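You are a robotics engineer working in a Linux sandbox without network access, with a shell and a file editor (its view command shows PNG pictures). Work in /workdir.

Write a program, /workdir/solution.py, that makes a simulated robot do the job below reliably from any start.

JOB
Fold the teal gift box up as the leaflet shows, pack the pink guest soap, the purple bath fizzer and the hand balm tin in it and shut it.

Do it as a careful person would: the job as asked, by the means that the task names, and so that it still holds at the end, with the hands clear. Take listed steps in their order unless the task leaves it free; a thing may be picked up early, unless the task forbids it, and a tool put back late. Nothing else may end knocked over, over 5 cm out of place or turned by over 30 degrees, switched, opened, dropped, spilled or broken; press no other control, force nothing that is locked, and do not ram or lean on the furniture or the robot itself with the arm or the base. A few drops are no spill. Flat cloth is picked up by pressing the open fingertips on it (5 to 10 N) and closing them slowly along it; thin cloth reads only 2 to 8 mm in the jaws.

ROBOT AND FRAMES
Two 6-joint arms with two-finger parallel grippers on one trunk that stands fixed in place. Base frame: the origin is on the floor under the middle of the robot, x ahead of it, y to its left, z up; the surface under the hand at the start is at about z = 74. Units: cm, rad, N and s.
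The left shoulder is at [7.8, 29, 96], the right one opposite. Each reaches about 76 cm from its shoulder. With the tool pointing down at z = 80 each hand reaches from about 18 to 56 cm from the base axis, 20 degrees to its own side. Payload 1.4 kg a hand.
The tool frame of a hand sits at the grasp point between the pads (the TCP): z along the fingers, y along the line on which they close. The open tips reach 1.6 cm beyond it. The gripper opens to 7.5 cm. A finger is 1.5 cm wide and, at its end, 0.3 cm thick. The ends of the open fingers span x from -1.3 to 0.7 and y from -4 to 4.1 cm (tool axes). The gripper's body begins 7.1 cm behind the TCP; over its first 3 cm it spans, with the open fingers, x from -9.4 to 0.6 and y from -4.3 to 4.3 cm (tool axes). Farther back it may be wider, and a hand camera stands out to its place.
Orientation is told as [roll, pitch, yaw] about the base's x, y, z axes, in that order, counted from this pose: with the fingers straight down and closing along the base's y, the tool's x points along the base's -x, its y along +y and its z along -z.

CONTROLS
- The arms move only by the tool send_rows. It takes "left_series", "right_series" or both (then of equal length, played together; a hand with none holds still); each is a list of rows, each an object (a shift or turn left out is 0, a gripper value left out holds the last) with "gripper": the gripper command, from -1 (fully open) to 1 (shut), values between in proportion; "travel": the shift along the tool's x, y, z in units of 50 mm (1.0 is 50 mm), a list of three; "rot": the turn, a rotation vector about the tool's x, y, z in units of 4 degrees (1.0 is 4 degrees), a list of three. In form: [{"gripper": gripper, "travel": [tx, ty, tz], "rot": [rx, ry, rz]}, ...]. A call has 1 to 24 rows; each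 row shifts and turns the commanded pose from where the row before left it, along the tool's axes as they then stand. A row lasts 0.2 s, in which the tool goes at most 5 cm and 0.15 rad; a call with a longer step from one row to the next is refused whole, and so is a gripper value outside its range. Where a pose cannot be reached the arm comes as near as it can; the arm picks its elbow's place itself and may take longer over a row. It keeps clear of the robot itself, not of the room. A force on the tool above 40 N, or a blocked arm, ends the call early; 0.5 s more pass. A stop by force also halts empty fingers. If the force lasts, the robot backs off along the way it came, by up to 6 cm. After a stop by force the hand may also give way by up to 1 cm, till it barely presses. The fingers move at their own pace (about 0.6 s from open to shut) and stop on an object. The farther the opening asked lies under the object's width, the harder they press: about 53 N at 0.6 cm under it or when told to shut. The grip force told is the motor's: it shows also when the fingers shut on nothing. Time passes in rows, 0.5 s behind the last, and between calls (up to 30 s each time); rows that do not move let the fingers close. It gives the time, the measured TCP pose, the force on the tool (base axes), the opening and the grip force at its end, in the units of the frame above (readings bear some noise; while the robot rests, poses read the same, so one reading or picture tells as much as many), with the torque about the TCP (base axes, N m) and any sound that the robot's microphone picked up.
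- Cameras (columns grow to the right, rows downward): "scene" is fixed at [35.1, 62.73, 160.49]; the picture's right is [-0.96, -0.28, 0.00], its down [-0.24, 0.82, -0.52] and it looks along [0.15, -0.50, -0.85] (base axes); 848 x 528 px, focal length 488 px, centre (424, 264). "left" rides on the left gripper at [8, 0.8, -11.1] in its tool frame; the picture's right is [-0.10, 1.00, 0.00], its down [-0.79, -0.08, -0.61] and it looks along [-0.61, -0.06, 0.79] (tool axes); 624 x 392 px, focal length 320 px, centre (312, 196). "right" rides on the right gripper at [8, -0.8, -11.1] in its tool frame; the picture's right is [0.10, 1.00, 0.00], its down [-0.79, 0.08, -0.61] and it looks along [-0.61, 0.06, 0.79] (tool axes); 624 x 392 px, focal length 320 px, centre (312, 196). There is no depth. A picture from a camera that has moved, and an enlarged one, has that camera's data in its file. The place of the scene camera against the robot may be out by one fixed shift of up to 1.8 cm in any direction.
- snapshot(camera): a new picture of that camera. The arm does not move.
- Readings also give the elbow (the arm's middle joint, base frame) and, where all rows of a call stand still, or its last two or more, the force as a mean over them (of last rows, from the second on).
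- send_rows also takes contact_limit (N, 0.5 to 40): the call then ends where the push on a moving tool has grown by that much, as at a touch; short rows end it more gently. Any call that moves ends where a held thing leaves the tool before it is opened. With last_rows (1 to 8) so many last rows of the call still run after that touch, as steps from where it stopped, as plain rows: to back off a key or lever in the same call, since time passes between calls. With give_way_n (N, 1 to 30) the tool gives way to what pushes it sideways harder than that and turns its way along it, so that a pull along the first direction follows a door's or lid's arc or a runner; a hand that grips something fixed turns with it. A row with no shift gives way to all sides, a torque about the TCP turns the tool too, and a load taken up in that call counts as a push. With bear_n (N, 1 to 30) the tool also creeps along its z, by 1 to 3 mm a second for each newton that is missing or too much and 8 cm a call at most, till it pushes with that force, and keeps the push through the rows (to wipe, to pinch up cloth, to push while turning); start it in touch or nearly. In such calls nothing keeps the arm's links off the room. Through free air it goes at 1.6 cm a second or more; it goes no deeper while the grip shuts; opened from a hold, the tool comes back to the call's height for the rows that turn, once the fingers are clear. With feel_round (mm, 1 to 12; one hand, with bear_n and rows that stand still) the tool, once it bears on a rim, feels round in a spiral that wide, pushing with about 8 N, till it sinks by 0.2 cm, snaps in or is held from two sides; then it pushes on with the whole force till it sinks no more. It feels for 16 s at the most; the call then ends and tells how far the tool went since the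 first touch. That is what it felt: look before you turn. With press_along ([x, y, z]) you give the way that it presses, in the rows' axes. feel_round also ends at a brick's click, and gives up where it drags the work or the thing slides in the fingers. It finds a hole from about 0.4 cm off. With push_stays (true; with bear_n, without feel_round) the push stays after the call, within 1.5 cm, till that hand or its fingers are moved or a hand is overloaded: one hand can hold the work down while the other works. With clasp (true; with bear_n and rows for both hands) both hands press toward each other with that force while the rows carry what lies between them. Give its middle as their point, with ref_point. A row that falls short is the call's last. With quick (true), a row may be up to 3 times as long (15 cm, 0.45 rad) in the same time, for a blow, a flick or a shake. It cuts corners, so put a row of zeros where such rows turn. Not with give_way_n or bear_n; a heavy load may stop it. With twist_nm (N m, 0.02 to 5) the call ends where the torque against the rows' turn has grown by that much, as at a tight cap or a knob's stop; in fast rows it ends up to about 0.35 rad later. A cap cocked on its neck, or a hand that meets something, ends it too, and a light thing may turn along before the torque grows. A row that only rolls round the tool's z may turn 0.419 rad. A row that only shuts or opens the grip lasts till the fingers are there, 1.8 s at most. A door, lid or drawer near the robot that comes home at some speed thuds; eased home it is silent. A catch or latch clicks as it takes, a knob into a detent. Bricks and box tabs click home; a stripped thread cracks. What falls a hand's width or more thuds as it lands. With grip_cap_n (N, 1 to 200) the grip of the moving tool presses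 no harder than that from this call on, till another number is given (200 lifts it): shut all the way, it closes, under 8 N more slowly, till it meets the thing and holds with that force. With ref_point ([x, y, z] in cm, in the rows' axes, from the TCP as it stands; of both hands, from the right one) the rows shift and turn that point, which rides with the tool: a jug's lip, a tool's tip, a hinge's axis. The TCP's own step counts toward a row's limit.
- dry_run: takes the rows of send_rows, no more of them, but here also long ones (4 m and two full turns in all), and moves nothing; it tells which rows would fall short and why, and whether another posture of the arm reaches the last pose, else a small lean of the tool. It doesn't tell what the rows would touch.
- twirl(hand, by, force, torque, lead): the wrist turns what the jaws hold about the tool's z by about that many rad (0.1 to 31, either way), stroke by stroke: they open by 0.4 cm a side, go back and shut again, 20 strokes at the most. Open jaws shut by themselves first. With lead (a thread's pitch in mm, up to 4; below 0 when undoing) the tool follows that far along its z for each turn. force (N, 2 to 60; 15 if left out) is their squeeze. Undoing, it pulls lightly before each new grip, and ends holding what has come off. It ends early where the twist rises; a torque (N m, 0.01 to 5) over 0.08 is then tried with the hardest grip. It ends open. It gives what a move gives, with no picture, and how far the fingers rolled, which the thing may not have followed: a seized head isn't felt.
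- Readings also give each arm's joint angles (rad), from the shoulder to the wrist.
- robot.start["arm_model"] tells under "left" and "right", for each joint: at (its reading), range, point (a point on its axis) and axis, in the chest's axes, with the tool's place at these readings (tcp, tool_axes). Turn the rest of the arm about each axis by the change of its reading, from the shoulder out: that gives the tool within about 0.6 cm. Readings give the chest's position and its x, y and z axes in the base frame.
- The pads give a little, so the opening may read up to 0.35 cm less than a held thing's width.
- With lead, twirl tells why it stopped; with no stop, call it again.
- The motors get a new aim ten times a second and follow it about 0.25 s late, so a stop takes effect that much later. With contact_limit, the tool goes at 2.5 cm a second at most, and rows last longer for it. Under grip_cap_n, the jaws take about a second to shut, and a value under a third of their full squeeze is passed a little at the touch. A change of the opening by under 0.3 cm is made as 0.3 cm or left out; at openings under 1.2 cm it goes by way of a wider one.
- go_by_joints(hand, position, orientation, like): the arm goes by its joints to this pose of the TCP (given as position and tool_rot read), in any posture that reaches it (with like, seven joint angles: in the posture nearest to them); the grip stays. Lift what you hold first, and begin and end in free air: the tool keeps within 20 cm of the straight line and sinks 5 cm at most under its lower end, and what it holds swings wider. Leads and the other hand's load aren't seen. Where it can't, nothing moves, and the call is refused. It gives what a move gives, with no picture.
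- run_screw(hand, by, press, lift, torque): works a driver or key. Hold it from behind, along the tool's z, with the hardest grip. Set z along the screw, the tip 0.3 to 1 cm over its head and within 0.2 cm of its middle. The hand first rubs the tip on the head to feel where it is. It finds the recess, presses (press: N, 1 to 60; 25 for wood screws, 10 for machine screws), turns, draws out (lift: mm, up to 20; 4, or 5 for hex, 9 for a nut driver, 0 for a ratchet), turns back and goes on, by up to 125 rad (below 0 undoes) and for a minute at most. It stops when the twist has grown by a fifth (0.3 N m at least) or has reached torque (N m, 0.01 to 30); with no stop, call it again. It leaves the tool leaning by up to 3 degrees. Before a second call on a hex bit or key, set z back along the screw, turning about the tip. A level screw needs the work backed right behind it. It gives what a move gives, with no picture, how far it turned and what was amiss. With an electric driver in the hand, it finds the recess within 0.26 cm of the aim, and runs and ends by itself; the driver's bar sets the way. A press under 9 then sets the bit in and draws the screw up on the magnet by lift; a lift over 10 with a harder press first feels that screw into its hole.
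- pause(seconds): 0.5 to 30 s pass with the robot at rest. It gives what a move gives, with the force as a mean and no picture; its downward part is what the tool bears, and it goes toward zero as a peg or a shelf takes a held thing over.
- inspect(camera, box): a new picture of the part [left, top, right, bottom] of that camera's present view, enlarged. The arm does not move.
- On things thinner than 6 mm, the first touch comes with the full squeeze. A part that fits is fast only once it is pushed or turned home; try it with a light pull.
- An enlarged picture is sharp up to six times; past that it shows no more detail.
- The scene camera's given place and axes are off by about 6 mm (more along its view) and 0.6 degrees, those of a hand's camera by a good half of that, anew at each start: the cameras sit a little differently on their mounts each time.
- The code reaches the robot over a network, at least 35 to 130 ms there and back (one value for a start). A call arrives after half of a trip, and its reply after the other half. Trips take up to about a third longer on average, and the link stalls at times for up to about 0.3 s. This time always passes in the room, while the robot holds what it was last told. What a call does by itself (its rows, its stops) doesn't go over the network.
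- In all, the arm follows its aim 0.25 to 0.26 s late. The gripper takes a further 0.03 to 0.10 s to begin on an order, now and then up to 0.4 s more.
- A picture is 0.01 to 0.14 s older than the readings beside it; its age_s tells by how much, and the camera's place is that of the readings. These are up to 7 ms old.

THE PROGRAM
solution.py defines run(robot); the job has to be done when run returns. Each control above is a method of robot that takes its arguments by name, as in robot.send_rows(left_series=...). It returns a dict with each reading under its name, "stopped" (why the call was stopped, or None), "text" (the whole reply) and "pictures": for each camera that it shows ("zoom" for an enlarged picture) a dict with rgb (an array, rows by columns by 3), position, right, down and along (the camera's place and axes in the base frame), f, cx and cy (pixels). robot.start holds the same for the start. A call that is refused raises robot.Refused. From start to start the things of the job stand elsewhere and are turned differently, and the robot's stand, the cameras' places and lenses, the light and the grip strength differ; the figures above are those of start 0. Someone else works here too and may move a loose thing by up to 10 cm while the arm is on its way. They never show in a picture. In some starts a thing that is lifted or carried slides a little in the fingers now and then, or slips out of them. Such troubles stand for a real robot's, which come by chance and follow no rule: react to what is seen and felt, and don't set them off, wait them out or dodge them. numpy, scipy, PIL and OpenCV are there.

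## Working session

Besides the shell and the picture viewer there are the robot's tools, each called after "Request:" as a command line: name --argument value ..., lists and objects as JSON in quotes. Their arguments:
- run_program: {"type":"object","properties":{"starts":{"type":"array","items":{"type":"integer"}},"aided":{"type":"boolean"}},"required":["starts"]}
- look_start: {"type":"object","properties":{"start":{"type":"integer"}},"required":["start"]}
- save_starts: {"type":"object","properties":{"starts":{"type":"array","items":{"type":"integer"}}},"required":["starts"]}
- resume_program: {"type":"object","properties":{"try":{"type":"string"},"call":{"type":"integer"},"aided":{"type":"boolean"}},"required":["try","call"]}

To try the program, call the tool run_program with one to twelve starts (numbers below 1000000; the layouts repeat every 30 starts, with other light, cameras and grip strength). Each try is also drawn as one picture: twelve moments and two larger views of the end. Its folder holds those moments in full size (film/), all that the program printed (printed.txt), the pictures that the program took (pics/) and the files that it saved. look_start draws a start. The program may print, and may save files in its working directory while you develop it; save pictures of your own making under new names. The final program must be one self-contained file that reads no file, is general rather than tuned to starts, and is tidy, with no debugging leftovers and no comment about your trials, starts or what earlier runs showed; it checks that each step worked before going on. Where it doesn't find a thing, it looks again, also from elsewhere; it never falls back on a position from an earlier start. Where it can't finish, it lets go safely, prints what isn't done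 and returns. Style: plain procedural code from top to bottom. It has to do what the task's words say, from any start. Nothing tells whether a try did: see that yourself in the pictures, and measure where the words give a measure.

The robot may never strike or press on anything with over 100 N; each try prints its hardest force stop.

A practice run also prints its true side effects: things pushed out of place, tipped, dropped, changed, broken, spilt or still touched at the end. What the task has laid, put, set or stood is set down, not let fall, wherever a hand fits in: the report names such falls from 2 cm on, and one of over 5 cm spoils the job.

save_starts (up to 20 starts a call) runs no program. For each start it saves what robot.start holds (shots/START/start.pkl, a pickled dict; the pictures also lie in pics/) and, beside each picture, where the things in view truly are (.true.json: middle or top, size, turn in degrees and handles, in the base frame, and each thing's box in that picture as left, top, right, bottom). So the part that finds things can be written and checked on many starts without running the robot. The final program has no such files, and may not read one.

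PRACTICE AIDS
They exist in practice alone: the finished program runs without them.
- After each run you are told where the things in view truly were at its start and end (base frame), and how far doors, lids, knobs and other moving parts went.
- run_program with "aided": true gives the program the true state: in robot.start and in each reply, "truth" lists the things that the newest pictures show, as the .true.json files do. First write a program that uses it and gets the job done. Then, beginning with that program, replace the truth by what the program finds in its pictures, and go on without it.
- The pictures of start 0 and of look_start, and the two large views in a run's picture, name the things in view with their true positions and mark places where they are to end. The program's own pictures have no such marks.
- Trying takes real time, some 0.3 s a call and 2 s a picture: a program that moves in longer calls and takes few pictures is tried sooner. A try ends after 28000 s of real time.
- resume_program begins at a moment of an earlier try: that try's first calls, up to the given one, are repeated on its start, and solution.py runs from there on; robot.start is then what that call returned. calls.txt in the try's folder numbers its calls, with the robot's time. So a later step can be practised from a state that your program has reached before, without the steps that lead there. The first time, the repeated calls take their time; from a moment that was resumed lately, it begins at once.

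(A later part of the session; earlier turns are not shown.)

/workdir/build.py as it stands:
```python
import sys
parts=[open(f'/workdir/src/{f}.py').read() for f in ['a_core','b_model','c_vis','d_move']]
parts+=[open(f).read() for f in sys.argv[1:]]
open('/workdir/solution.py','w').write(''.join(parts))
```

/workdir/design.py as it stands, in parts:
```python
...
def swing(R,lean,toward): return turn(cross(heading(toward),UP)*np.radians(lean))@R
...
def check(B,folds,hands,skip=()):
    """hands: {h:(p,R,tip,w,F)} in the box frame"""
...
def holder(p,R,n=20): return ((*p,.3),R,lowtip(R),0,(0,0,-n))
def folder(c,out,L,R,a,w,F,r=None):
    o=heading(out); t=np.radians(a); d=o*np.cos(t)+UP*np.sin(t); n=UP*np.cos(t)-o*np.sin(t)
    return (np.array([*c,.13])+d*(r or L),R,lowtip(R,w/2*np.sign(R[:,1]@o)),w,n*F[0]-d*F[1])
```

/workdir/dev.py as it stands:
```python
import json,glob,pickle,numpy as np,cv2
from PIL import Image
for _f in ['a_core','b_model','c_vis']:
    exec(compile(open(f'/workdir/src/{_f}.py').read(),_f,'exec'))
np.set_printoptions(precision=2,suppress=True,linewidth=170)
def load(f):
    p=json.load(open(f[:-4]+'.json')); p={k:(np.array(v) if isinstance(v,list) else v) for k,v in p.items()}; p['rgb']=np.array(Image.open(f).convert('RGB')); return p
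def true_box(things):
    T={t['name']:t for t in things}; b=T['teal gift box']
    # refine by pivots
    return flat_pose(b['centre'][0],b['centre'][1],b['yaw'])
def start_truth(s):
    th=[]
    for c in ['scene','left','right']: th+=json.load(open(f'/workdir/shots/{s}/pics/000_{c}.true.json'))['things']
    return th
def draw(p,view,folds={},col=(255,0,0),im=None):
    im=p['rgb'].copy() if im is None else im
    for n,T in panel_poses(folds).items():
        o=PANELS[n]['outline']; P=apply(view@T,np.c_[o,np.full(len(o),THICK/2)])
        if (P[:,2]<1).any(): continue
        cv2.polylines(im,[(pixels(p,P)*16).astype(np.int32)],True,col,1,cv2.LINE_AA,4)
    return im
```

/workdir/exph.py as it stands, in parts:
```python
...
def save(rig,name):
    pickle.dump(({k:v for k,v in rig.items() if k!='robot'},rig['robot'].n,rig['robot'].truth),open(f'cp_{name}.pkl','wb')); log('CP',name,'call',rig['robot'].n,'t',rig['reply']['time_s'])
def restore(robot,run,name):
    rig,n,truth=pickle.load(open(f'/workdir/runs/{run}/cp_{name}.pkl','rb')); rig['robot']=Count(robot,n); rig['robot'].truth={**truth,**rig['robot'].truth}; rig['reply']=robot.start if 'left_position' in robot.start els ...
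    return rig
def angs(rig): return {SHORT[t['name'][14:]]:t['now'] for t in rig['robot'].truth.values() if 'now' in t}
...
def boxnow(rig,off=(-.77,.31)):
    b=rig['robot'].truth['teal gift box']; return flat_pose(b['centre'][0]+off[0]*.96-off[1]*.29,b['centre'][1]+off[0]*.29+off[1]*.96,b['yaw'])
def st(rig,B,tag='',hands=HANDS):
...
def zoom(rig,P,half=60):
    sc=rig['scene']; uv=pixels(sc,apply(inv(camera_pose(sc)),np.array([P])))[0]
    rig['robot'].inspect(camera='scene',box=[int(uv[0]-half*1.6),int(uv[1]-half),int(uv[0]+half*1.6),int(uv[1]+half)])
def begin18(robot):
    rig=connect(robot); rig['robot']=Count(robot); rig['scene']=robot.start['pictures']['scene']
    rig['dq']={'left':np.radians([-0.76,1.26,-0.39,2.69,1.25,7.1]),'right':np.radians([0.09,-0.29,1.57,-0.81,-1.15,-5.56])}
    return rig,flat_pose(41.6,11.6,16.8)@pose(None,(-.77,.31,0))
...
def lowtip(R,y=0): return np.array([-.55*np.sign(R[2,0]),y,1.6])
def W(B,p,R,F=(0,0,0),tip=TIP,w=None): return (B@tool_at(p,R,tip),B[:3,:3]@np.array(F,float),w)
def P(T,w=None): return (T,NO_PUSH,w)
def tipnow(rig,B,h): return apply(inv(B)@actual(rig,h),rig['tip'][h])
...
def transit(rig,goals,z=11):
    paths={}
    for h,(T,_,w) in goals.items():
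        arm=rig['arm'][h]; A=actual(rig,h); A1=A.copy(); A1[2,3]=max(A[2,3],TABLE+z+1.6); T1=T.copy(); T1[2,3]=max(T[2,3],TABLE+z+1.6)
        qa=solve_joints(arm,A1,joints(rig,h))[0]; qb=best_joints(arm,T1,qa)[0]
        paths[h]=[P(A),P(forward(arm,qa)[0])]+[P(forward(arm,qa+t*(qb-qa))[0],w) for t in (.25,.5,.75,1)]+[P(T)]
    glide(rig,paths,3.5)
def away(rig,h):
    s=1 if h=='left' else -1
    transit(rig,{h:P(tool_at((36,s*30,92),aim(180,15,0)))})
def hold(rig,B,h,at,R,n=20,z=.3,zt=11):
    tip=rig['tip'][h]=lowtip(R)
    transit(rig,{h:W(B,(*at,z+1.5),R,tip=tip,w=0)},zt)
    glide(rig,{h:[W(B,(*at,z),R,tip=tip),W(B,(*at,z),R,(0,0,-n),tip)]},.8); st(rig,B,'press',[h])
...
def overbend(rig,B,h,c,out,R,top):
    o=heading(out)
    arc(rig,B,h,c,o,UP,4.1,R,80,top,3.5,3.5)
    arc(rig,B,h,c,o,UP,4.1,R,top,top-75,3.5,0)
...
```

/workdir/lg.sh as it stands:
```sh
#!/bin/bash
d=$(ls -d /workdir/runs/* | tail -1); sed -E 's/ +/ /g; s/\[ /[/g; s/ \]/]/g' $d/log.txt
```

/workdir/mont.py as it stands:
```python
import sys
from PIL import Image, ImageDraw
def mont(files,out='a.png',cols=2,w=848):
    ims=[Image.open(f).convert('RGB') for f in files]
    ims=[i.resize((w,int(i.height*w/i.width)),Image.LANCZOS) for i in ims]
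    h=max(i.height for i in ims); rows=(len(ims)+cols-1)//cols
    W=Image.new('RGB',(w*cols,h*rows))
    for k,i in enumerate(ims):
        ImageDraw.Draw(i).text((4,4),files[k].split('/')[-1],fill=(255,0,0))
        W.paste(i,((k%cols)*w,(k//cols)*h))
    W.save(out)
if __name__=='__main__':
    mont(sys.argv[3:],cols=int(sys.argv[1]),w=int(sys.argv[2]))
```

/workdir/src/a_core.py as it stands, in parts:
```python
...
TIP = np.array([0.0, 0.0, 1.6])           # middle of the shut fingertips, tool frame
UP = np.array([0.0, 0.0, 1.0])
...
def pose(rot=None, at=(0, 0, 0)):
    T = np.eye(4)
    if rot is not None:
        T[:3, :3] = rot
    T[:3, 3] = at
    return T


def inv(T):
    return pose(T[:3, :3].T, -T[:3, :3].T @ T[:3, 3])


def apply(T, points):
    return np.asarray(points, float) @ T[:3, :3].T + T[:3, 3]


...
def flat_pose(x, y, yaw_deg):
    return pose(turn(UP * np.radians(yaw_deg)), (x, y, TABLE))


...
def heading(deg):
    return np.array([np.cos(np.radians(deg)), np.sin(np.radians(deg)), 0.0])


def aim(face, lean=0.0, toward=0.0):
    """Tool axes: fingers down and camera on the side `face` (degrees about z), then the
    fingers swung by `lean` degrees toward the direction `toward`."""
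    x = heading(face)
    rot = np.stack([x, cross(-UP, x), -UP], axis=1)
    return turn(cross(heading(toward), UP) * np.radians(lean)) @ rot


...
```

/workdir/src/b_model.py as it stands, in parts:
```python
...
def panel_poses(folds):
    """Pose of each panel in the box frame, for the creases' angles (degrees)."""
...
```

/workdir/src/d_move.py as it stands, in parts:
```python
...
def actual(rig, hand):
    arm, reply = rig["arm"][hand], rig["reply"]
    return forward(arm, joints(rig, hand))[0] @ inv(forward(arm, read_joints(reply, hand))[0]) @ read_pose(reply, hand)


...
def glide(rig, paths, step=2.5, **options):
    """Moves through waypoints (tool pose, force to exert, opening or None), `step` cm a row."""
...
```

```bash
cd /workdir && ./lg.sh
```

```text
30 arc143 at135 r4.0 L[6.92 2.79 2.58] F[-2.1 -0.3 -3.8] box[0. 0.] -0 t0 side+=134.8 fe+=-0.8 be+=-0.8
33 arc45 at44 r4.1 L[12.73 2.77 2.57] F[-0.1 0.1 0.1] box[0. 0.] -0 t0 side+=68.3
35 arc150 at139 r3.9 L[6.84 3.19 2.3] F[-3.1 -1.1 -8.1] box[0. 0.] -0 t0 side+=138.5 fe+=-7.1 be+=-7.1
38 arc45 at47 r4.1 L[12.53 2.65 2.71] F[-0.2 0.2 0.2] box[0. 0.] -0 t0 side+=73.9 fe+=-0.9 be+=-0.9
40 arc150 at139 r4.2 L[6.56 3.19 2.46] F[-2.9 -1.2 -9.1] box[0. 0.] -0 t0 side+=139.4 fe+=-8.6 be+=-8.6
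43 arc45 at44 r4.1 L[12.67 2.86 2.56] F[-0.3 0.3 0.1] box[0. 0.] -0 t0 side+=77.3 fe+=-0.9 be+=-0.9
45 arc143 at135 r3.6 L[7.19 3.08 2.31] F[-2.4 -0.2 -3.1] box[0. 0.] -0 t0 side+=134.9 fe+=-1.2 be+=-1.2
71 wait L[7.17 3.1 2.29] F[-2.3 -0.3 -3.2] box[0. 0.] -0 t0 
73 arc45 at44 r4.1 L[12.76 2.9 2.58] F[-0.4 0.2 0.2] box[0. 0.] -0 t0 side+=78.4
94 wait L[12.76 2.88 2.6] F[-0.4 0.2 0.2] box[0. 0.] -0 t0 
105 press L[1.88 2.32 -0.22] F[1.4 -0.6 -18.8] box[0. 0.] -0 t0 
111 land el2.23 R[-16.7 -2.97 0.05] F[0.4 1. -5.3] box[0. 0.] -0 t0 
113 slide R[-14.65 -3.34 -0.02] F[4. 1.3 -5.1] box[0. 0.] -0 t0 
114 in R[-14.76 -3.44 -0.06] F[8.3 0. -2.2] box[0. 0.] -0 t0 
115 pre R[-14.79 -3.47 0.1] F[8. -0.3 2.5] box[0.1 -0.] -0 t0 side-=2.1
117 off R[-15.83 -3.58 0.04] F[0.3 0. -0.4] box[0.1 -0.] -0 t0 side-=0.8
118 land el2.23 R[-16.8 -2.94 0.06] F[0.8 0.9 -5.6] box[0.1 -0.] -0 t0 
120 slide R[-14.61 -3.11 -0.03] F[3.4 0.4 -3.6] box[0.1 -0.] -0 t0 side-=0.2
121 in R[-14.74 -3.2 -0.05] F[8.8 0.3 -3.2] box[0.1 -0.] -0 t0 
122 up10 R[-7.29 -1.6 5.81] F[3.8 1.2 -2.3] box[0.3 0.1] 1 t0 side-=0.7
123 up20 R[-6.11 -1.54 6.99] F[-0.7 -0.9 1.2] box[0.3 0.1] 1 t0 
124 up35 R[-7.27 -2.22 6.63] F[-1.2 -0.9 1.6] box[0.3 0.1] 1 t0 
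127 up80 R[-6.9 -2.6 6.06] F[0.4 0.4 -1.] box[0.3 0.1] 1 t0 
129 arc143 at149 r4.6 R[-5.59 -3.82 2.46] F[-0.1 0.3 -0.7] box[0.3 0.1] 1 t0 
131 arc68 at64 r3.8 R[-11.16 -3.41 3.49] F[-0.7 -0.5 1.7] box[0.3 0.1] 1 t0 
CP sides call 46 t 130.6
135 press L[-0.29 4.41 0.07] F[0.6 -0.7 -8.3] box[0.3 0.] 1 t0 
```

```bash
cd /workdir && cat > t.py <<'EOF'
from design import *
B=flat_pose(41.6,11.6,16.8)@pose(None,(-.77,.31,0))
# tilt: right presses near flap, left lifts far edge
for H in (holder((-11.5,-1),aim(270,20,90),12),holder((-11.5,-1),aim(180,20,0),12)):
  R=swing(aim(90,25,270),8,180)
  for a in (0,25): print(a,check(B,{},{'right':H,'left':folder((-9.65,2),0,24.55,R,a,7.5,(1,4))}))
R=swing(aim(270,30,90),8,0)
for H in (holder((11.5,1),aim(90,20,270),12),holder((11.5,1),aim(150,20,330),12)):
  for a in (0,25): print(a,check(B,{},{'left':H,'right':folder((9.65,-2),180,24.55,R,a,7.5,(1,4))}))
EOF
python3 t.py
```

```text
0 r:el1.6 m1.0j3 x24 z2.2 b9.0 l:el1.3 m0.7j3 x46 z1.2 b9.0 gap13.6/14.9
25 r:el1.6 m1.0j3 x24 z2.2 b9.0 l:el1.3 m0.5j3 x44 z11.5 b9.0 gap10.4/12.1
0 r:el1.6 m1.1j3 x16 z2.2 b9.0 l:el1.3 m0.7j3 x46 z1.2 b9.0 gap11.3/12.5
25 r:el1.6 m1.1j3 x16 z2.2 b9.0 l:el1.3 m0.5j3 x44 z11.5 b9.0 gap9.5/9.7
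0 l:el1.4 m0.9j3 x45 z2.2 b9.0 r:el1.9 m1.2j5 x23 z1.1 b9.0 gap9.4/15.0
25 l:el1.4 m0.9j3 x45 z2.2 b9.0 r:el1.7 m1.0j3 x27 z11.5 b9.0 gap8.1/12.1
0 l:el1.5 m1.1j3 x38 z2.2 b9.0 r:el1.9 m1.2j5 x23 z1.1 b9.0 gap6.2/7.4
25 l:el1.5 m1.1j3 x38 z2.2 b9.0 r:el1.7 m1.0j3 x27 z11.5 b9.0 gap7.9/7.9
```

```bash
cd /workdir && cat >> exph.py <<'EOF'
def catch(rig,B,h,edge,out,R,w,push):
    o=heading(out); e=np.array([*edge,.13]); s=np.sign(R[:,1]@o)
    tip=rig['tip'][h]=lowtip(R,w/2*s)
    V=lambda p,F=(0,0,0): W(B,p,R,F,tip,w)
    transit(rig,{h:V(e+o*1.8+UP*1.5)},8)
    glide(rig,{h:[V(e+o*1.8-UP*.3),V(e+o*1.8-UP*.3,(0,0,-3))]},1)
    p=tipnow(rig,B,h); q=e-o*1.2; q[2]=p[2]
    glide(rig,{h:[V(p,-2.5*UP-2*o),V(q,-2.5*UP-2.5*o)]},.8); p=tipnow(rig,B,h); st(rig,B,'slide',[h])
    glide(rig,{h:[V(p,-push*o-1.5*UP)]},.8); st(rig,B,'in',[h])
    return tipnow(rig,B,h)
def tilt(rig,B,h,edge,out,R,top=25,L=24.55,push=4.5,w=7.5):
    o=heading(out); cc=catch(rig,B,h,edge,out,R,w,push)-o*L
    def way(a,f):
        t=np.radians(a); d=o*np.cos(t)+UP*np.sin(t); n=UP*np.cos(t)-o*np.sin(t)
        return W(B,cc+d*L,R,n*f-d*push,rig['tip'][h])
    glide(rig,{h:[way(1,.5),way(5,.8),way(15,1.2),way(top,1.2)]},1); st(rig,B,'tilt',[h])
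    glide(rig,{h:[way(15,.6),way(4,0)]},1.5); st(rig,B,'down',[h])
    glide(rig,{h:[W(B,tipnow(rig,B,h)+o*1.5,R,tip=rig['tip'][h])]},1); st(rig,B,'off',[h])
def fold(rig,B,h,c,out,L,R,w=4,push=5,lift_n=1.,r=4.1,w1=2.5,a0=0):
    o=heading(out); s=np.sign(R[:,1]@o); cc=catch(rig,B,h,np.array(c)+o[:2]*L,out,R,w,push)-o*L
    def way(a):
        t=np.radians(a); d=o*np.cos(t)+UP*np.sin(t); n=UP*np.cos(t)-o*np.sin(t); k=np.clip((a-35)/45,0,1); ww=w+k*(w1-w)
        return W(B,cc+d*(L+k*(r-L)),R,n*lift_n*min(.3+a*.25,4.5-k*1)-d*push*np.clip((60-a)/40,0,1),lowtip(R,ww/2*s),ww)
    for aa in ((5,10,15,20),(30,35),(50,60,70,80)):
        glide(rig,{h:[way(a) for a in aa]},.6)
        if aa[-1]==80: rig['tip'][h]=lowtip(R,w1/2*s)
        st(rig,B,f'up{aa[-1]}',[h])
    return cc+UP*.13
EOF
cat > exp.py <<'EOF'

def run(robot):
    rig,B=begin18(robot)
    glide(rig,{'left':[W(B,(12,14,14),aim(110,20,300),w=7.5)],'right':[W(B,(-6,-10,14),aim(240,20,40),w=0)]},4)
    rig['robot'].snapshot(camera='scene')
    Rf=swing(aim(90,25,270),8,180); Rn=swing(aim(270,30,90),8,0)
    hold(rig,B,'right',(-11.5,-1),aim(270,20,90),12)
    tilt(rig,B,'left',(14.9,2),0,Rf)
    rise=lambda h: glide(rig,{h:[P(actual(rig,h)),P(pose(None,(0,0,5))@actual(rig,h))]},2)
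    rise('right'); st(rig,B,'free',[]); B=boxnow(rig)
    hold(rig,B,'left',(11.5,1),aim(90,20,270),12)
    tilt(rig,B,'right',(-14.9,-2),180,Rn)
    rise('left'); st(rig,B,'free',[]); B=boxnow(rig); save(rig,'tilted')
    hold(rig,B,'left',(2,2),swing(aim(90,35,270),20,180))
    R=swing(aim(270,30,90),15,0)
    c=fold(rig,B,'right',(-9.65,-3),180,5.25,R)
    overbend(rig,B,'right',c,180,R,143)
    away(rig,'left'); B=boxnow(rig)
    hold(rig,B,'right',(-2,1),swing(aim(270,20,90),30,0))
    R=swing(aim(90,25,270),10,180)
    c=fold(rig,B,'left',(9.65,3),0,5.25,R,w=7)
    overbend(rig,B,'left',c,0,R,143); save(rig,'sides')
    rig['robot'].snapshot(camera='scene'); zoom(rig,apply(B,(0,0,2)),90)
EOF
python3 build.py exph.py exp.py
```

```text
(no output)
```

Request:
run_program --starts '[18]' --aided true

```text
start 18: the program ran to its end; ended at 86 s after 47 calls; force stops 0; side effects: wb box is still touched; wb box right side is still touched; picture: runs/027_start18/film.png
truly, at the start (base frame, cm): teal gift box middle [41.6, 11.6, 74.1], turned 17.0 degrees; pink guest soap middle [29.4, -14.4, 75.2], turned -113.0 degrees; teal gift box inside top [41.5, 11.8, 74.3], turned 17.0 degrees; purple bath fizzer middle [48.6, -14.2, 75.1], turned 37.0 degrees; hand balm tin middle [52.4, -26.2, 75.0], turned 71.0 degrees; teal gift box left side middle [29.8, 8.0, 74.1], turned to 0.0 degrees (shut 90.0, open 0.0); teal gift box left front ear middle [32.9, -2.3, 74.1], turned to -0.0 degrees (shut 90.0, open 0.0); teal gift box left back ear middle [26.7, 18.3, 74.1], turned to 0.0 degrees (shut 90.0, open 0.0); teal gift box front wall middle [44.7, 1.2, 74.1], turned to -0.0 degrees (shut 90.0, open 0.0); teal gift box back wall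 middle [38.4, 22.0, 74.1], turned to -0.0 degrees (shut 90.0, open 0.0); teal gift box wall top middle [45.6, -1.6, 74.1], turned to -0.0 degrees (shut 90.0, open 0.0); teal gift box left lid wing middle [24.5, 28.9, 74.1], turned to 0.0 degrees (shut 90.0, open 0.0); teal gift box inner wall middle [46.4, -4.4, 74.1], turned to -0.0 degrees (shut 90.0, open 0.0); teal gift box lid middle [35.4, 31.8, 74.1], turned to 0.0 degrees (shut 90.0, open 0.0); teal gift box right side middle [53.3, 15.2, 74.1], turned to 0.0 degrees (shut 90.0, open 0.0); teal gift box right front ear middle [56.5, 4.9, 74.1], turned to -0.0 degrees (shut 90.0, open 0.0)
truly, at the end (base frame, cm): teal gift box middle [41.6, 11.5, 74.1], turned 18.0 degrees; pink guest soap middle [29.4, -14.4, 75.2], turned -113.0 degrees; teal gift box inside top [41.6, 11.7, 74.3], turned 18.0 degrees; purple bath fizzer middle [48.6, -14.2, 75.1], turned 37.0 degrees; hand balm tin middle [52.4, -26.2, 75.0], turned 71.0 degrees; teal gift box right side middle [51.6, 14.7, 76.7], turned to 71.1 degrees (shut 90.0, open 0.0); teal gift box left side middle [31.5, 8.3, 76.6], turned to 68.9 degrees (shut 90.0, open 0.0); teal gift box right back ear middle [48.4, 25.0, 76.7], turned to -0.2 degrees (shut 90.0, open 0.0); teal gift box back wall middle [38.3, 21.8, 74.1], turned to 0.0 degrees (shut 90.0, open 0.0); teal gift box front wall middle [44.9, 1.2, 74.2], turned to 0.1 degrees (shut 90.0, open 0.0); teal gift box left back ear middle [28.2, 18.5, 76.6], turned to -1.3 degrees (shut 90.0, open 0.0); teal gift box left front ear middle [34.7, -2.0, 76.6], turned to -1.3 degrees (shut 90.0, open 0.0); teal gift box right front ear middle [54.9, 4.5, 76.7], turned to -0.3 degrees (shut 90.0, open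 0.0); teal gift box wall top middle [45.8, -1.6, 74.2], turned to -0.0 degrees (shut 90.0, open 0.0); teal gift box inner wall middle [46.7, -4.4, 74.2], turned to -0.0 degrees (shut 90.0, open 0.0); teal gift box right lid wing middle [45.8, 35.4, 74.2], turned to 1.4 degrees (shut 90.0, open 0.0)
truly, parts that move: teal gift box left side turns from 90 (shut) to 0 (open) degrees: 0 at the start, 0 to 135.2 on the way, 68.9 at the end; teal gift box left front ear turns from 90 (shut) to 0 (open) degrees: -0 at the start, -1.5 to -0 on the way, -1.3 at the end; teal gift box left back ear turns from 90 (shut) to 0 (open) degrees: 0 at the start, -1.4 to 0 on the way, -1.3 at the end; teal gift box front wall turns from 90 (shut) to 0 (open) degrees: -0 at the start, -0 to 1 on the way, 0.1 at the end; teal gift box back wall turns from 90 (shut) to 0 (open) degrees: -0 at the start, -0 to 6.3 on the way, 0 at the end; teal gift box wall top turns from 90 (shut) to 0 (open) degrees: -0 at the start, -0 to -0 on the way, -0 at the end; teal gift box left lid wing turns from 90 (shut) to 0 (open) degrees: 0 at the start, 0 to 1.4 on the way, 1.4 at the end; teal gift box inner wall turns from 90 (shut) to 0 (open) degrees: -0 at the start, -0 to -0 on the way, -0 at the end
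```

```bash
cd /workdir && ./lg.sh
```

```text
8 press R[-11.62 -1.18 0.2] F[-0.1 0.1 -11.8] box[-0. 0.] 0 t0 
13 slide L[14.86 2.32 -0.46] F[-3.4 -0.1 -2.2] box[-0. 0.] 0 t0 
14 in L[14.85 2.31 -0.47] F[-4.8 0.1 -1.] box[-0.1 0.] 0 t0 
18 tilt L[13.02 2.17 9.5] F[-5.4 0.9 0.6] box[-0.8 0.] 0 t22 side-=22.1 front=0.7 back=6.3 side+=5.0
20 down L[14.78 2.4 1.43] F[-4.6 -0.1 -1.] box[-0.1 0.] 0 t4 side-=4.1 front=1.0 back=0.3 side+=2.1
21 off L[16.27 2.11 1.64] F[-0.5 0.2 0.1] box[-0.1 0.] 0 t2 side-=1.6 back=-0.0 side+=1.3
22 free box[-0.1 0.] 0 t0 side-=4.2
27 press L[11.03 1.28 -0.23] F[0.3 -0.1 -10.3] box[0. 0.] -0 t0 side+=-0.0
32 slide R[-14.73 -2.3 -0.11] F[3.4 0.7 -3.1] box[0. 0.] -0 t0 
33 in R[-14.73 -2.38 -0.08] F[5.1 0.8 -2.8] box[0. 0.] -0 t0 
36 tilt R[-12.26 -2.51 9.66] F[3.6 -0.8 2.] box[0.7 -0.] -0 t22 side-=13.1 back=6.1 side+=21.5 wing+=2.5
38 down R[-14.39 -2.64 1.91] F[4.5 0.9 -2.2] box[0.1 -0.1] 1 t4 side-=9.9 back=0.2 side+=3.5 wing+=2.1
39 off R[-16.04 -2.97 1.71] F[0.3 0.2 -0.5] box[0.1 -0.1] 1 t1 side-=7.2 side+=1.4 wing+=1.4
41 free box[0.1 -0.1] 1 t0 side+=3.9
CP tilted call 22 t 41.0
46 press L[1.91 2.28 -0.21] F[1.3 -0.6 -18.8] box[0. 0.] 0 t0 
51 slide R[-14.55 -3.47 -0.08] F[3.6 1.3 -4.7] box[0. 0.] 0 t0 
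52 in R[-14.59 -3.49 -0.05] F[5.2 0.5 -1.9] box[0. 0.] 0 t0 
54 up20 R[-14.21 -3.52 1.45] F[4.7 -1.1 5.3] box[0. 0.] 0 t0 side-=24.9
55 up35 R[-13.17 -3.54 2.93] F[3.8 -0.2 3.3] box[0. 0.] 0 t0 side-=44.3
57 up80 R[-9.85 -3.31 4.66] F[3.9 0.7 -1.9] box[0. 0.] 0 t0 side-=86.0
59 arc143 at135 r4.7 R[-6.02 -3.23 3.4] F[2.3 0.5 -5.] box[0. 0.] 0 t0 side-=135.2 fe-=-1.5 be-=-1.4 front=0.3
61 arc68 at60 r4.0 R[-11.32 -3.67 3.56] F[0.2 -0.5 0.7] box[0.1 -0.] 0 t0 side-=69.1
70 press R[-2.36 0.87 0.36] F[0.2 -0.4 -20.7] box[0. 0.] 0 t0 wing-=1.4
77 slide L[14.96 3.42 -0.46] F[-3.6 -0.1 -2.3] box[0. 0.] 0 t0 
78 in L[14.9 3.43 -0.51] F[-5.1 0.2 -1.] box[0. 0.] 0 t0 
80 up20 L[14.78 3.41 1.05] F[-6.6 0.7 3.2] box[0. 0.] 0 t0 side+=20.3
81 up35 L[14.21 3.39 2.19] F[-5.8 1. 2.8] box[0. 0.] 0 t0 side+=33.3
82 up80 L[11.63 3.36 4.16] F[-4.6 -0. -1.] box[0. 0.] 0 t0 side+=69.7
84 arc143 at133 r3.8 L[7.09 3.38 2.4] F[-2.3 -0.3 -3.5] box[0. 0.] 0 t0 side+=134.3 fe+=-0.3
86 arc68 at65 r4.2 L[11.41 3.53 3.41] F[-0.3 -0.2 0.1] box[0. 0.] 0 t0 side+=71.1
CP sides call 45 t 86.2
```

```bash
cd /workdir && cat >> exph.py <<'EOF'
LONG={'fe-':'front ear-','fe+':'front ear+','be-':'back ear-','be+':'back ear+'}
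def folds(rig): return {LONG.get(k,k):v for k,v in angs(rig).items()}
def ear(rig,B,h,s,e,R,tops,r=3.8,up=3.4,f=.8,back=90):
    rig['tip'][h]=TIP; sg='+-'[s<0]; name=('front' if e<0 else 'back')+' ear'+sg; F0=folds(rig)
    def at(a,F=0):
        T=panel_poses({**F0,name:a})[name]
        return W(B,apply(T,[s*(9.65+up),e*(7.9+r),-.5]),R,F*T[:3,2],w=0)
    transit(rig,{h:at(-30)},9); a=-30
    for top in tops:
        glide(rig,{h:[at(x,f*(x>0)) for x in np.linspace(a,top,int(abs(top-a)/20)+2)]},1.2)
        st(rig,B,f'ear{top} want{apply(inv(B)@at(top)[0],TIP)}',[h]); a=top-back
        glide(rig,{h:[at(x) for x in np.linspace(top,a,5)]},1.5); st(rig,B,'  rest',[])
EOF
cat > t.py <<'EOF'
from design import *
B=flat_pose(41.6,11.6,17.8)@pose(None,(-.77,.31,0))
def ear(s,e,a,R,r=3.8,up=3.4):
    name=('front' if e<0 else 'back')+' ear'+'+-'[s<0]; F={'side+':70,'side-':70,name:a}
    T=panel_poses(F)[name]
    return F,(apply(T,[s*(9.65+up),e*(7.9+r),-.5]),R,TIP,0,T[:3,2])
for s,e,h,R,H in ((-1,-1,'right',aim(235,20,55),holder((0,6),aim(90,35,270),8)),(1,-1,'right',aim(205,30,25),holder((0,6),aim(90,35,270),8)),
   (1,1,'left',aim(125,20,305),holder((0,-6),aim(250,35,70),8)),(-1,1,'left',aim(90,20,270),holder((0,-6),aim(250,35,70),8)),(-1,1,'left',swing(aim(90,20,270),15,180),holder((0,-6),aim(250,35,70),8))):
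    print(s,e)
    for a in (-30,90,160):
        F,E=ear(s,e,a,R); print('  ',a,check(B,F,{'left' if h=='right' else 'right':H,h:E}))
EOF
python3 t.py
```

```text
-1 -1
   -30 l:el2.3 m1.0j4 x32 z2.5 b7.5 r:el2.1 m1.3j3 x25 z4.5 b0.4 gap9.9/9.9
   90 l:el2.3 m1.0j4 x32 z2.5 b7.5 r:el1.7 m1.0j3 x30 z6.7 b1.2 gap6.4/5.1
   160 l:el2.3 m1.0j4 x32 z2.5 b7.5 r:el1.7 m1.1j3 x27 z6.0 b0.8 gap3.6/2.6
1 -1
   -30 l:el2.3 m1.0j4 x32 z2.5 b7.5 r:el0.5 m0.7j1 x43 z4.3 b0.9 gap13.3/11.8
   90 l:el2.3 m1.0j4 x32 z2.5 b7.5 r:el1.1 m1.0j3 x37 z6.4 b1.1 gap9.2/7.6
   160 l:el2.3 m1.0j4 x32 z2.5 b7.5 r:el0.8 m0.9j3 x38 z5.8 b1.5 gap6.2/4.4
1 1
   -30 r:el1.5 m1.1j4 x38 z2.5 b6.2 l:el1.7 m1.1j3 x37 z4.5 b0.9 gap14.0/11.3
   90 r:el1.5 m1.1j4 x38 z2.5 b6.2 l:el1.9 m1.1j3 x32 z6.7 b1.3 gap10.1/6.7
   160 r:el1.5 m1.1j4 x38 z2.5 b6.2 l:el1.7 m1.1j3 x35 z6.0 b1.5 gap8.4/4.5
-1 1
   -30 r:el1.5 m1.1j4 x38 z2.5 b6.2 l:el2.7 m1.3j4 x19 z4.5 b0.5 gap9.5/8.8
   90 r:el1.5 m1.1j4 x38 z2.5 b6.2 l:el2.4 m1.2j3 x25 z6.7 b1.3 gap6.3/4.4
   160 r:el1.5 m1.1j4 x38 z2.5 b6.2 l:el2.3 m1.3j3 x24 z6.0 b1.3 gap3.4/2.1
-1 1
   -30 r:el1.5 m1.1j4 x38 z2.5 b6.2 l:el2.5 m1.1j4 x21 z4.3 b0.3 gap7.9/7.3
   90 r:el1.5 m1.1j4 x38 z2.5 b6.2 l:el2.2 m0.9j3 x27 z6.5 b1.4 gap6.2/3.7
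   160 r:el1.5 m1.1j4 x38 z2.5 b6.2 l:el2.1 m1.0j3 x27 z5.8 b1.8 gap2.2/0.3
```

```bash
cd /workdir && cat > exp.py <<'EOF'

def run(robot):
    rig=restore(robot,'027_start18','sides'); B=boxnow(rig)
    away(rig,'left'); away(rig,'right')
    hold(rig,B,'left',(1,10.5),aim(90,30,270),8)
    ear(rig,B,'right',-1,-1,aim(235,20,55),(60,100,135,160,175))
    ear(rig,B,'right',1,-1,aim(205,30,25),(150,),back=110)
    transit(rig,{'right':W(B,(0,-14,12),aim(235,20,55))})
    away(rig,'left')
    hold(rig,B,'right',(1,-11),aim(250,30,70),8)
    ear(rig,B,'left',1,1,aim(125,20,305),(150,),back=110)
    ear(rig,B,'left',-1,1,swing(aim(90,20,270),8,180),(150,),back=110)
    save(rig,'ears')
    away(rig,'left'); away(rig,'right')
    rig['robot'].snapshot(camera='scene'); zoom(rig,apply(B,(0,0,2)),90); st(rig,B,'end',[])
EOF
python3 build.py exph.py exp.py
```

```text
(no output)
```

Request:
resume_program --try "027_start18" --call 45 --aided true

```text
start 18: the program ran to its end; ended at 182 s after 33 calls; force stops 0; side effects: none; picture: runs/028_start18/film.png
truly, at the start (base frame, cm): teal gift box middle [41.6, 11.6, 74.1], turned 17.0 degrees; pink guest soap middle [29.4, -14.4, 75.2], turned -113.0 degrees; teal gift box inside top [41.5, 11.8, 74.3], turned 17.0 degrees; purple bath fizzer middle [48.6, -14.2, 75.1], turned 37.0 degrees; hand balm tin middle [52.4, -26.2, 75.0], turned 71.0 degrees; teal gift box left side middle [29.8, 8.0, 74.1], turned to 0.0 degrees (shut 90.0, open 0.0); teal gift box left front ear middle [32.9, -2.3, 74.1], turned to -0.0 degrees (shut 90.0, open 0.0); teal gift box left back ear middle [26.7, 18.3, 74.1], turned to 0.0 degrees (shut 90.0, open 0.0); teal gift box front wall middle [44.7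, 1.2, 74.1], turned to -0.0 degrees (shut 90.0, open 0.0); teal gift box back wall middle [38.4, 22.0, 74.1], turned to -0.0 degrees (shut 90.0, open 0.0); teal gift box wall top middle [45.6, -1.6, 74.1], turned to -0.0 degrees (shut 90.0, open 0.0); teal gift box left lid wing middle [24.5, 28.9, 74.1], turned to 0.0 degrees (shut 90.0, open 0.0); teal gift box inner wall middle [46.4, -4.4, 74.1], turned to -0.0 degrees (shut 90.0, open 0.0); teal gift box lid middle [35.4, 31.8, 74.1], turned to 0.0 degrees (shut 90.0, open 0.0); teal gift box right side middle [53.3, 15.2, 74.1], turned to 0.0 degrees (shut 90.0, open 0.0); teal gift box right front ear middle [56.5, 4.9, 74.1], turned to -0.0 degrees (shut 90.0, open 0.0)
truly, at the end (base frame, cm): teal gift box middle [41.7, 11.5, 74.2], turned 17.0 degrees; pink guest soap middle [29.4, -14.4, 75.2], turned -113.0 degrees; teal gift box inside top [41.6, 11.7, 74.3], turned 17.0 degrees; purple bath fizzer middle [48.6, -14.2, 75.1], turned 37.0 degrees; hand balm tin middle [52.4, -26.2, 75.0], turned 71.0 degrees; teal gift box lid middle [35.6, 31.8, 74.1], turned to -0.0 degrees (shut 90.0, open 0.0); teal gift box right back ear middle [47.6, 22.4, 77.9], turned to 71.6 degrees (shut 90.0, open 0.0); teal gift box back wall middle [38.6, 21.9, 74.1], turned to 0.0 degrees (shut 90.0, open 0.0); teal gift box left back ear middle [28.5, 18.8, 76.7], turned to 1.3 degrees (shut 90.0, open 0.0); teal gift box left lid wing middle [24.7, 28.8, 74.2], turned to 1.4 degrees (shut 90.0, open 0.0); teal gift box right lid wing middle [46.3, 35.3, 74.2], turned to 1.4 degrees (shut 90.0, open 0.0); teal gift box lid flap middle [32.7, 41.2, 74.2], turned to 0.0 degrees (shut 90.0, open 0.0); teal gift box left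 side middle [31.6, 8.5, 76.6], turned to 69.2 degrees (shut 90.0, open 0.0); teal gift box right side middle [52.4, 14.7, 76.4], turned to 56.0 degrees (shut 90.0, open 0.0); teal gift box left front ear middle [36.5, 1.5, 77.7], turned to 84.2 degrees (shut 90.0, open 0.0); teal gift box inner wall middle [46.5, -4.5, 74.2], turned to 0.8 degrees (shut 90.0, open 0.0)
truly, parts that move: teal gift box left side turns from 90 (shut) to 0 (open) degrees: 0 at the start, 0 to 135.2 on the way, 69.2 at the end; teal gift box left front ear turns from 90 (shut) to 0 (open) degrees: -0 at the start, -1.5 to 165.3 on the way, 84.2 at the end; teal gift box left back ear turns from 90 (shut) to 0 (open) degrees: 0 at the start, -1.8 to 1.3 on the way, 1.3 at the end; teal gift box front wall turns from 90 (shut) to 0 (open) degrees: -0 at the start, -1.3 to 1 on the way, -0 at the end; teal gift box back wall turns from 90 (shut) to 0 (open) degrees: -0 at the start, -0.1 to 6.3 on the way, 0 at the end; teal gift box wall top turns from 90 (shut) to 0 (open) degrees: -0 at the start, -0 to 0.9 on the way, 0.9 at the end; teal gift box left lid wing turns from 90 (shut) to 0 (open) degrees: 0 at the start, 0 to 1.4 on the way, 1.4 at the end; teal gift box inner wall turns from 90 (shut) to 0 (open) degrees: -0 at the start, -0 to 0.8 on the way, 0.8 at the end
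```

```bash
cd /workdir && ./lg.sh; d=$(ls -d runs/* | tail -1); python3 mont.py 2 848 $(ls $d/pics/*.png | tail -2)
```

```text
102 press L[0.75 10.63 0.] F[0.3 0.2 -5.9] box[0. 0.] 0 t0 side+=67.7
109 ear60 want[-8.1 -10.35 4.37] R[-9.07 -10.87 4.14] F[1.2 1.3 -0.3] box[0. 0.1] 0 t1 side-=96.9 fe-=15.1 front=-0.0 back=1.3
111 rest box[0. 0.1] 0 t0 side-=69.0 fe-=2.1 back=-0.0
115 ear100 want[-7.28 -7.86 4.69] R[-9.02 -9.09 4.2] F[1.2 2.3 -0.5] box[0. 0.1] 0 t0 side-=102.7 fe-=10.7 front=-1.3 back=0.3 top=0.5 inner=0.3
117 rest box[0. 0.1] 0 t0 side-=77.8 fe-=7.4 front=-0.0 back=-0.0
119 ear135 want[-7.95 -5.66 4.43] R[-8.72 -6.82 4.34] F[0.2 2. -1.5] box[0. 0.1] 0 t0 side-=70.9 fe-=128.4
122 rest box[0. 0.1] 0 t0 side-=64.6 fe-=67.1
125 ear160 want[-9.11 -4.54 3.98] R[-9.4 -4.77 3.88] F[-0.7 0.2 -0.] box[0. 0.1] 0 t0 side-=55.5 fe-=150.4
127 rest box[0. 0.1] 0 t0 side-=55.8 fe-=87.1
129 ear175 want[-9.98 -4.17 3.65] R[-10.32 -4.24 3.48] F[-0.4 0.1 -0.2] box[0. 0.1] 0 t0 side-=50.5 fe-=165.3
132 rest box[0. 0.1] 0 t0 side-=53.9 fe-=95.7
140 ear150 want[8.68 -4.92 4.2] R[9.18 -4.94 4.63] F[-0.5 0.2 -0.1] box[-0.1 0.] -1 t0 front=-0.9 top=0.9 inner=0.8 fe+=-0.7
142 rest box[-0.1 0.] -1 t0 
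153 press R[0.42 -11.01 0.07] F[-0.1 0.1 -7.3] box[-0.1 0.] -1 t0 fe-=84.3 front=0.0
161 ear150 want[8.68 4.92 4.2] L[8.96 5.22 4.27] F[0.4 -0.7 -0.2] box[-0.1 0.] -1 t0 side+=55.6 be+=141.3
163 rest box[-0.1 0.] -1 t0 side+=56.0 be+=71.8
171 ear150 want[-9.66 4.92 4.32] L[-12. 7.7 4.82] F[1.2 -5.5 -9.2] box[0.1 -0.] -1 t0 side-=66.6 be-=1.3
174 rest box[0.1 -0.] -1 t0 side-=69.2
CP ears call 74 t 173.8
182 end box[0.1 -0.] -1 t0 
```

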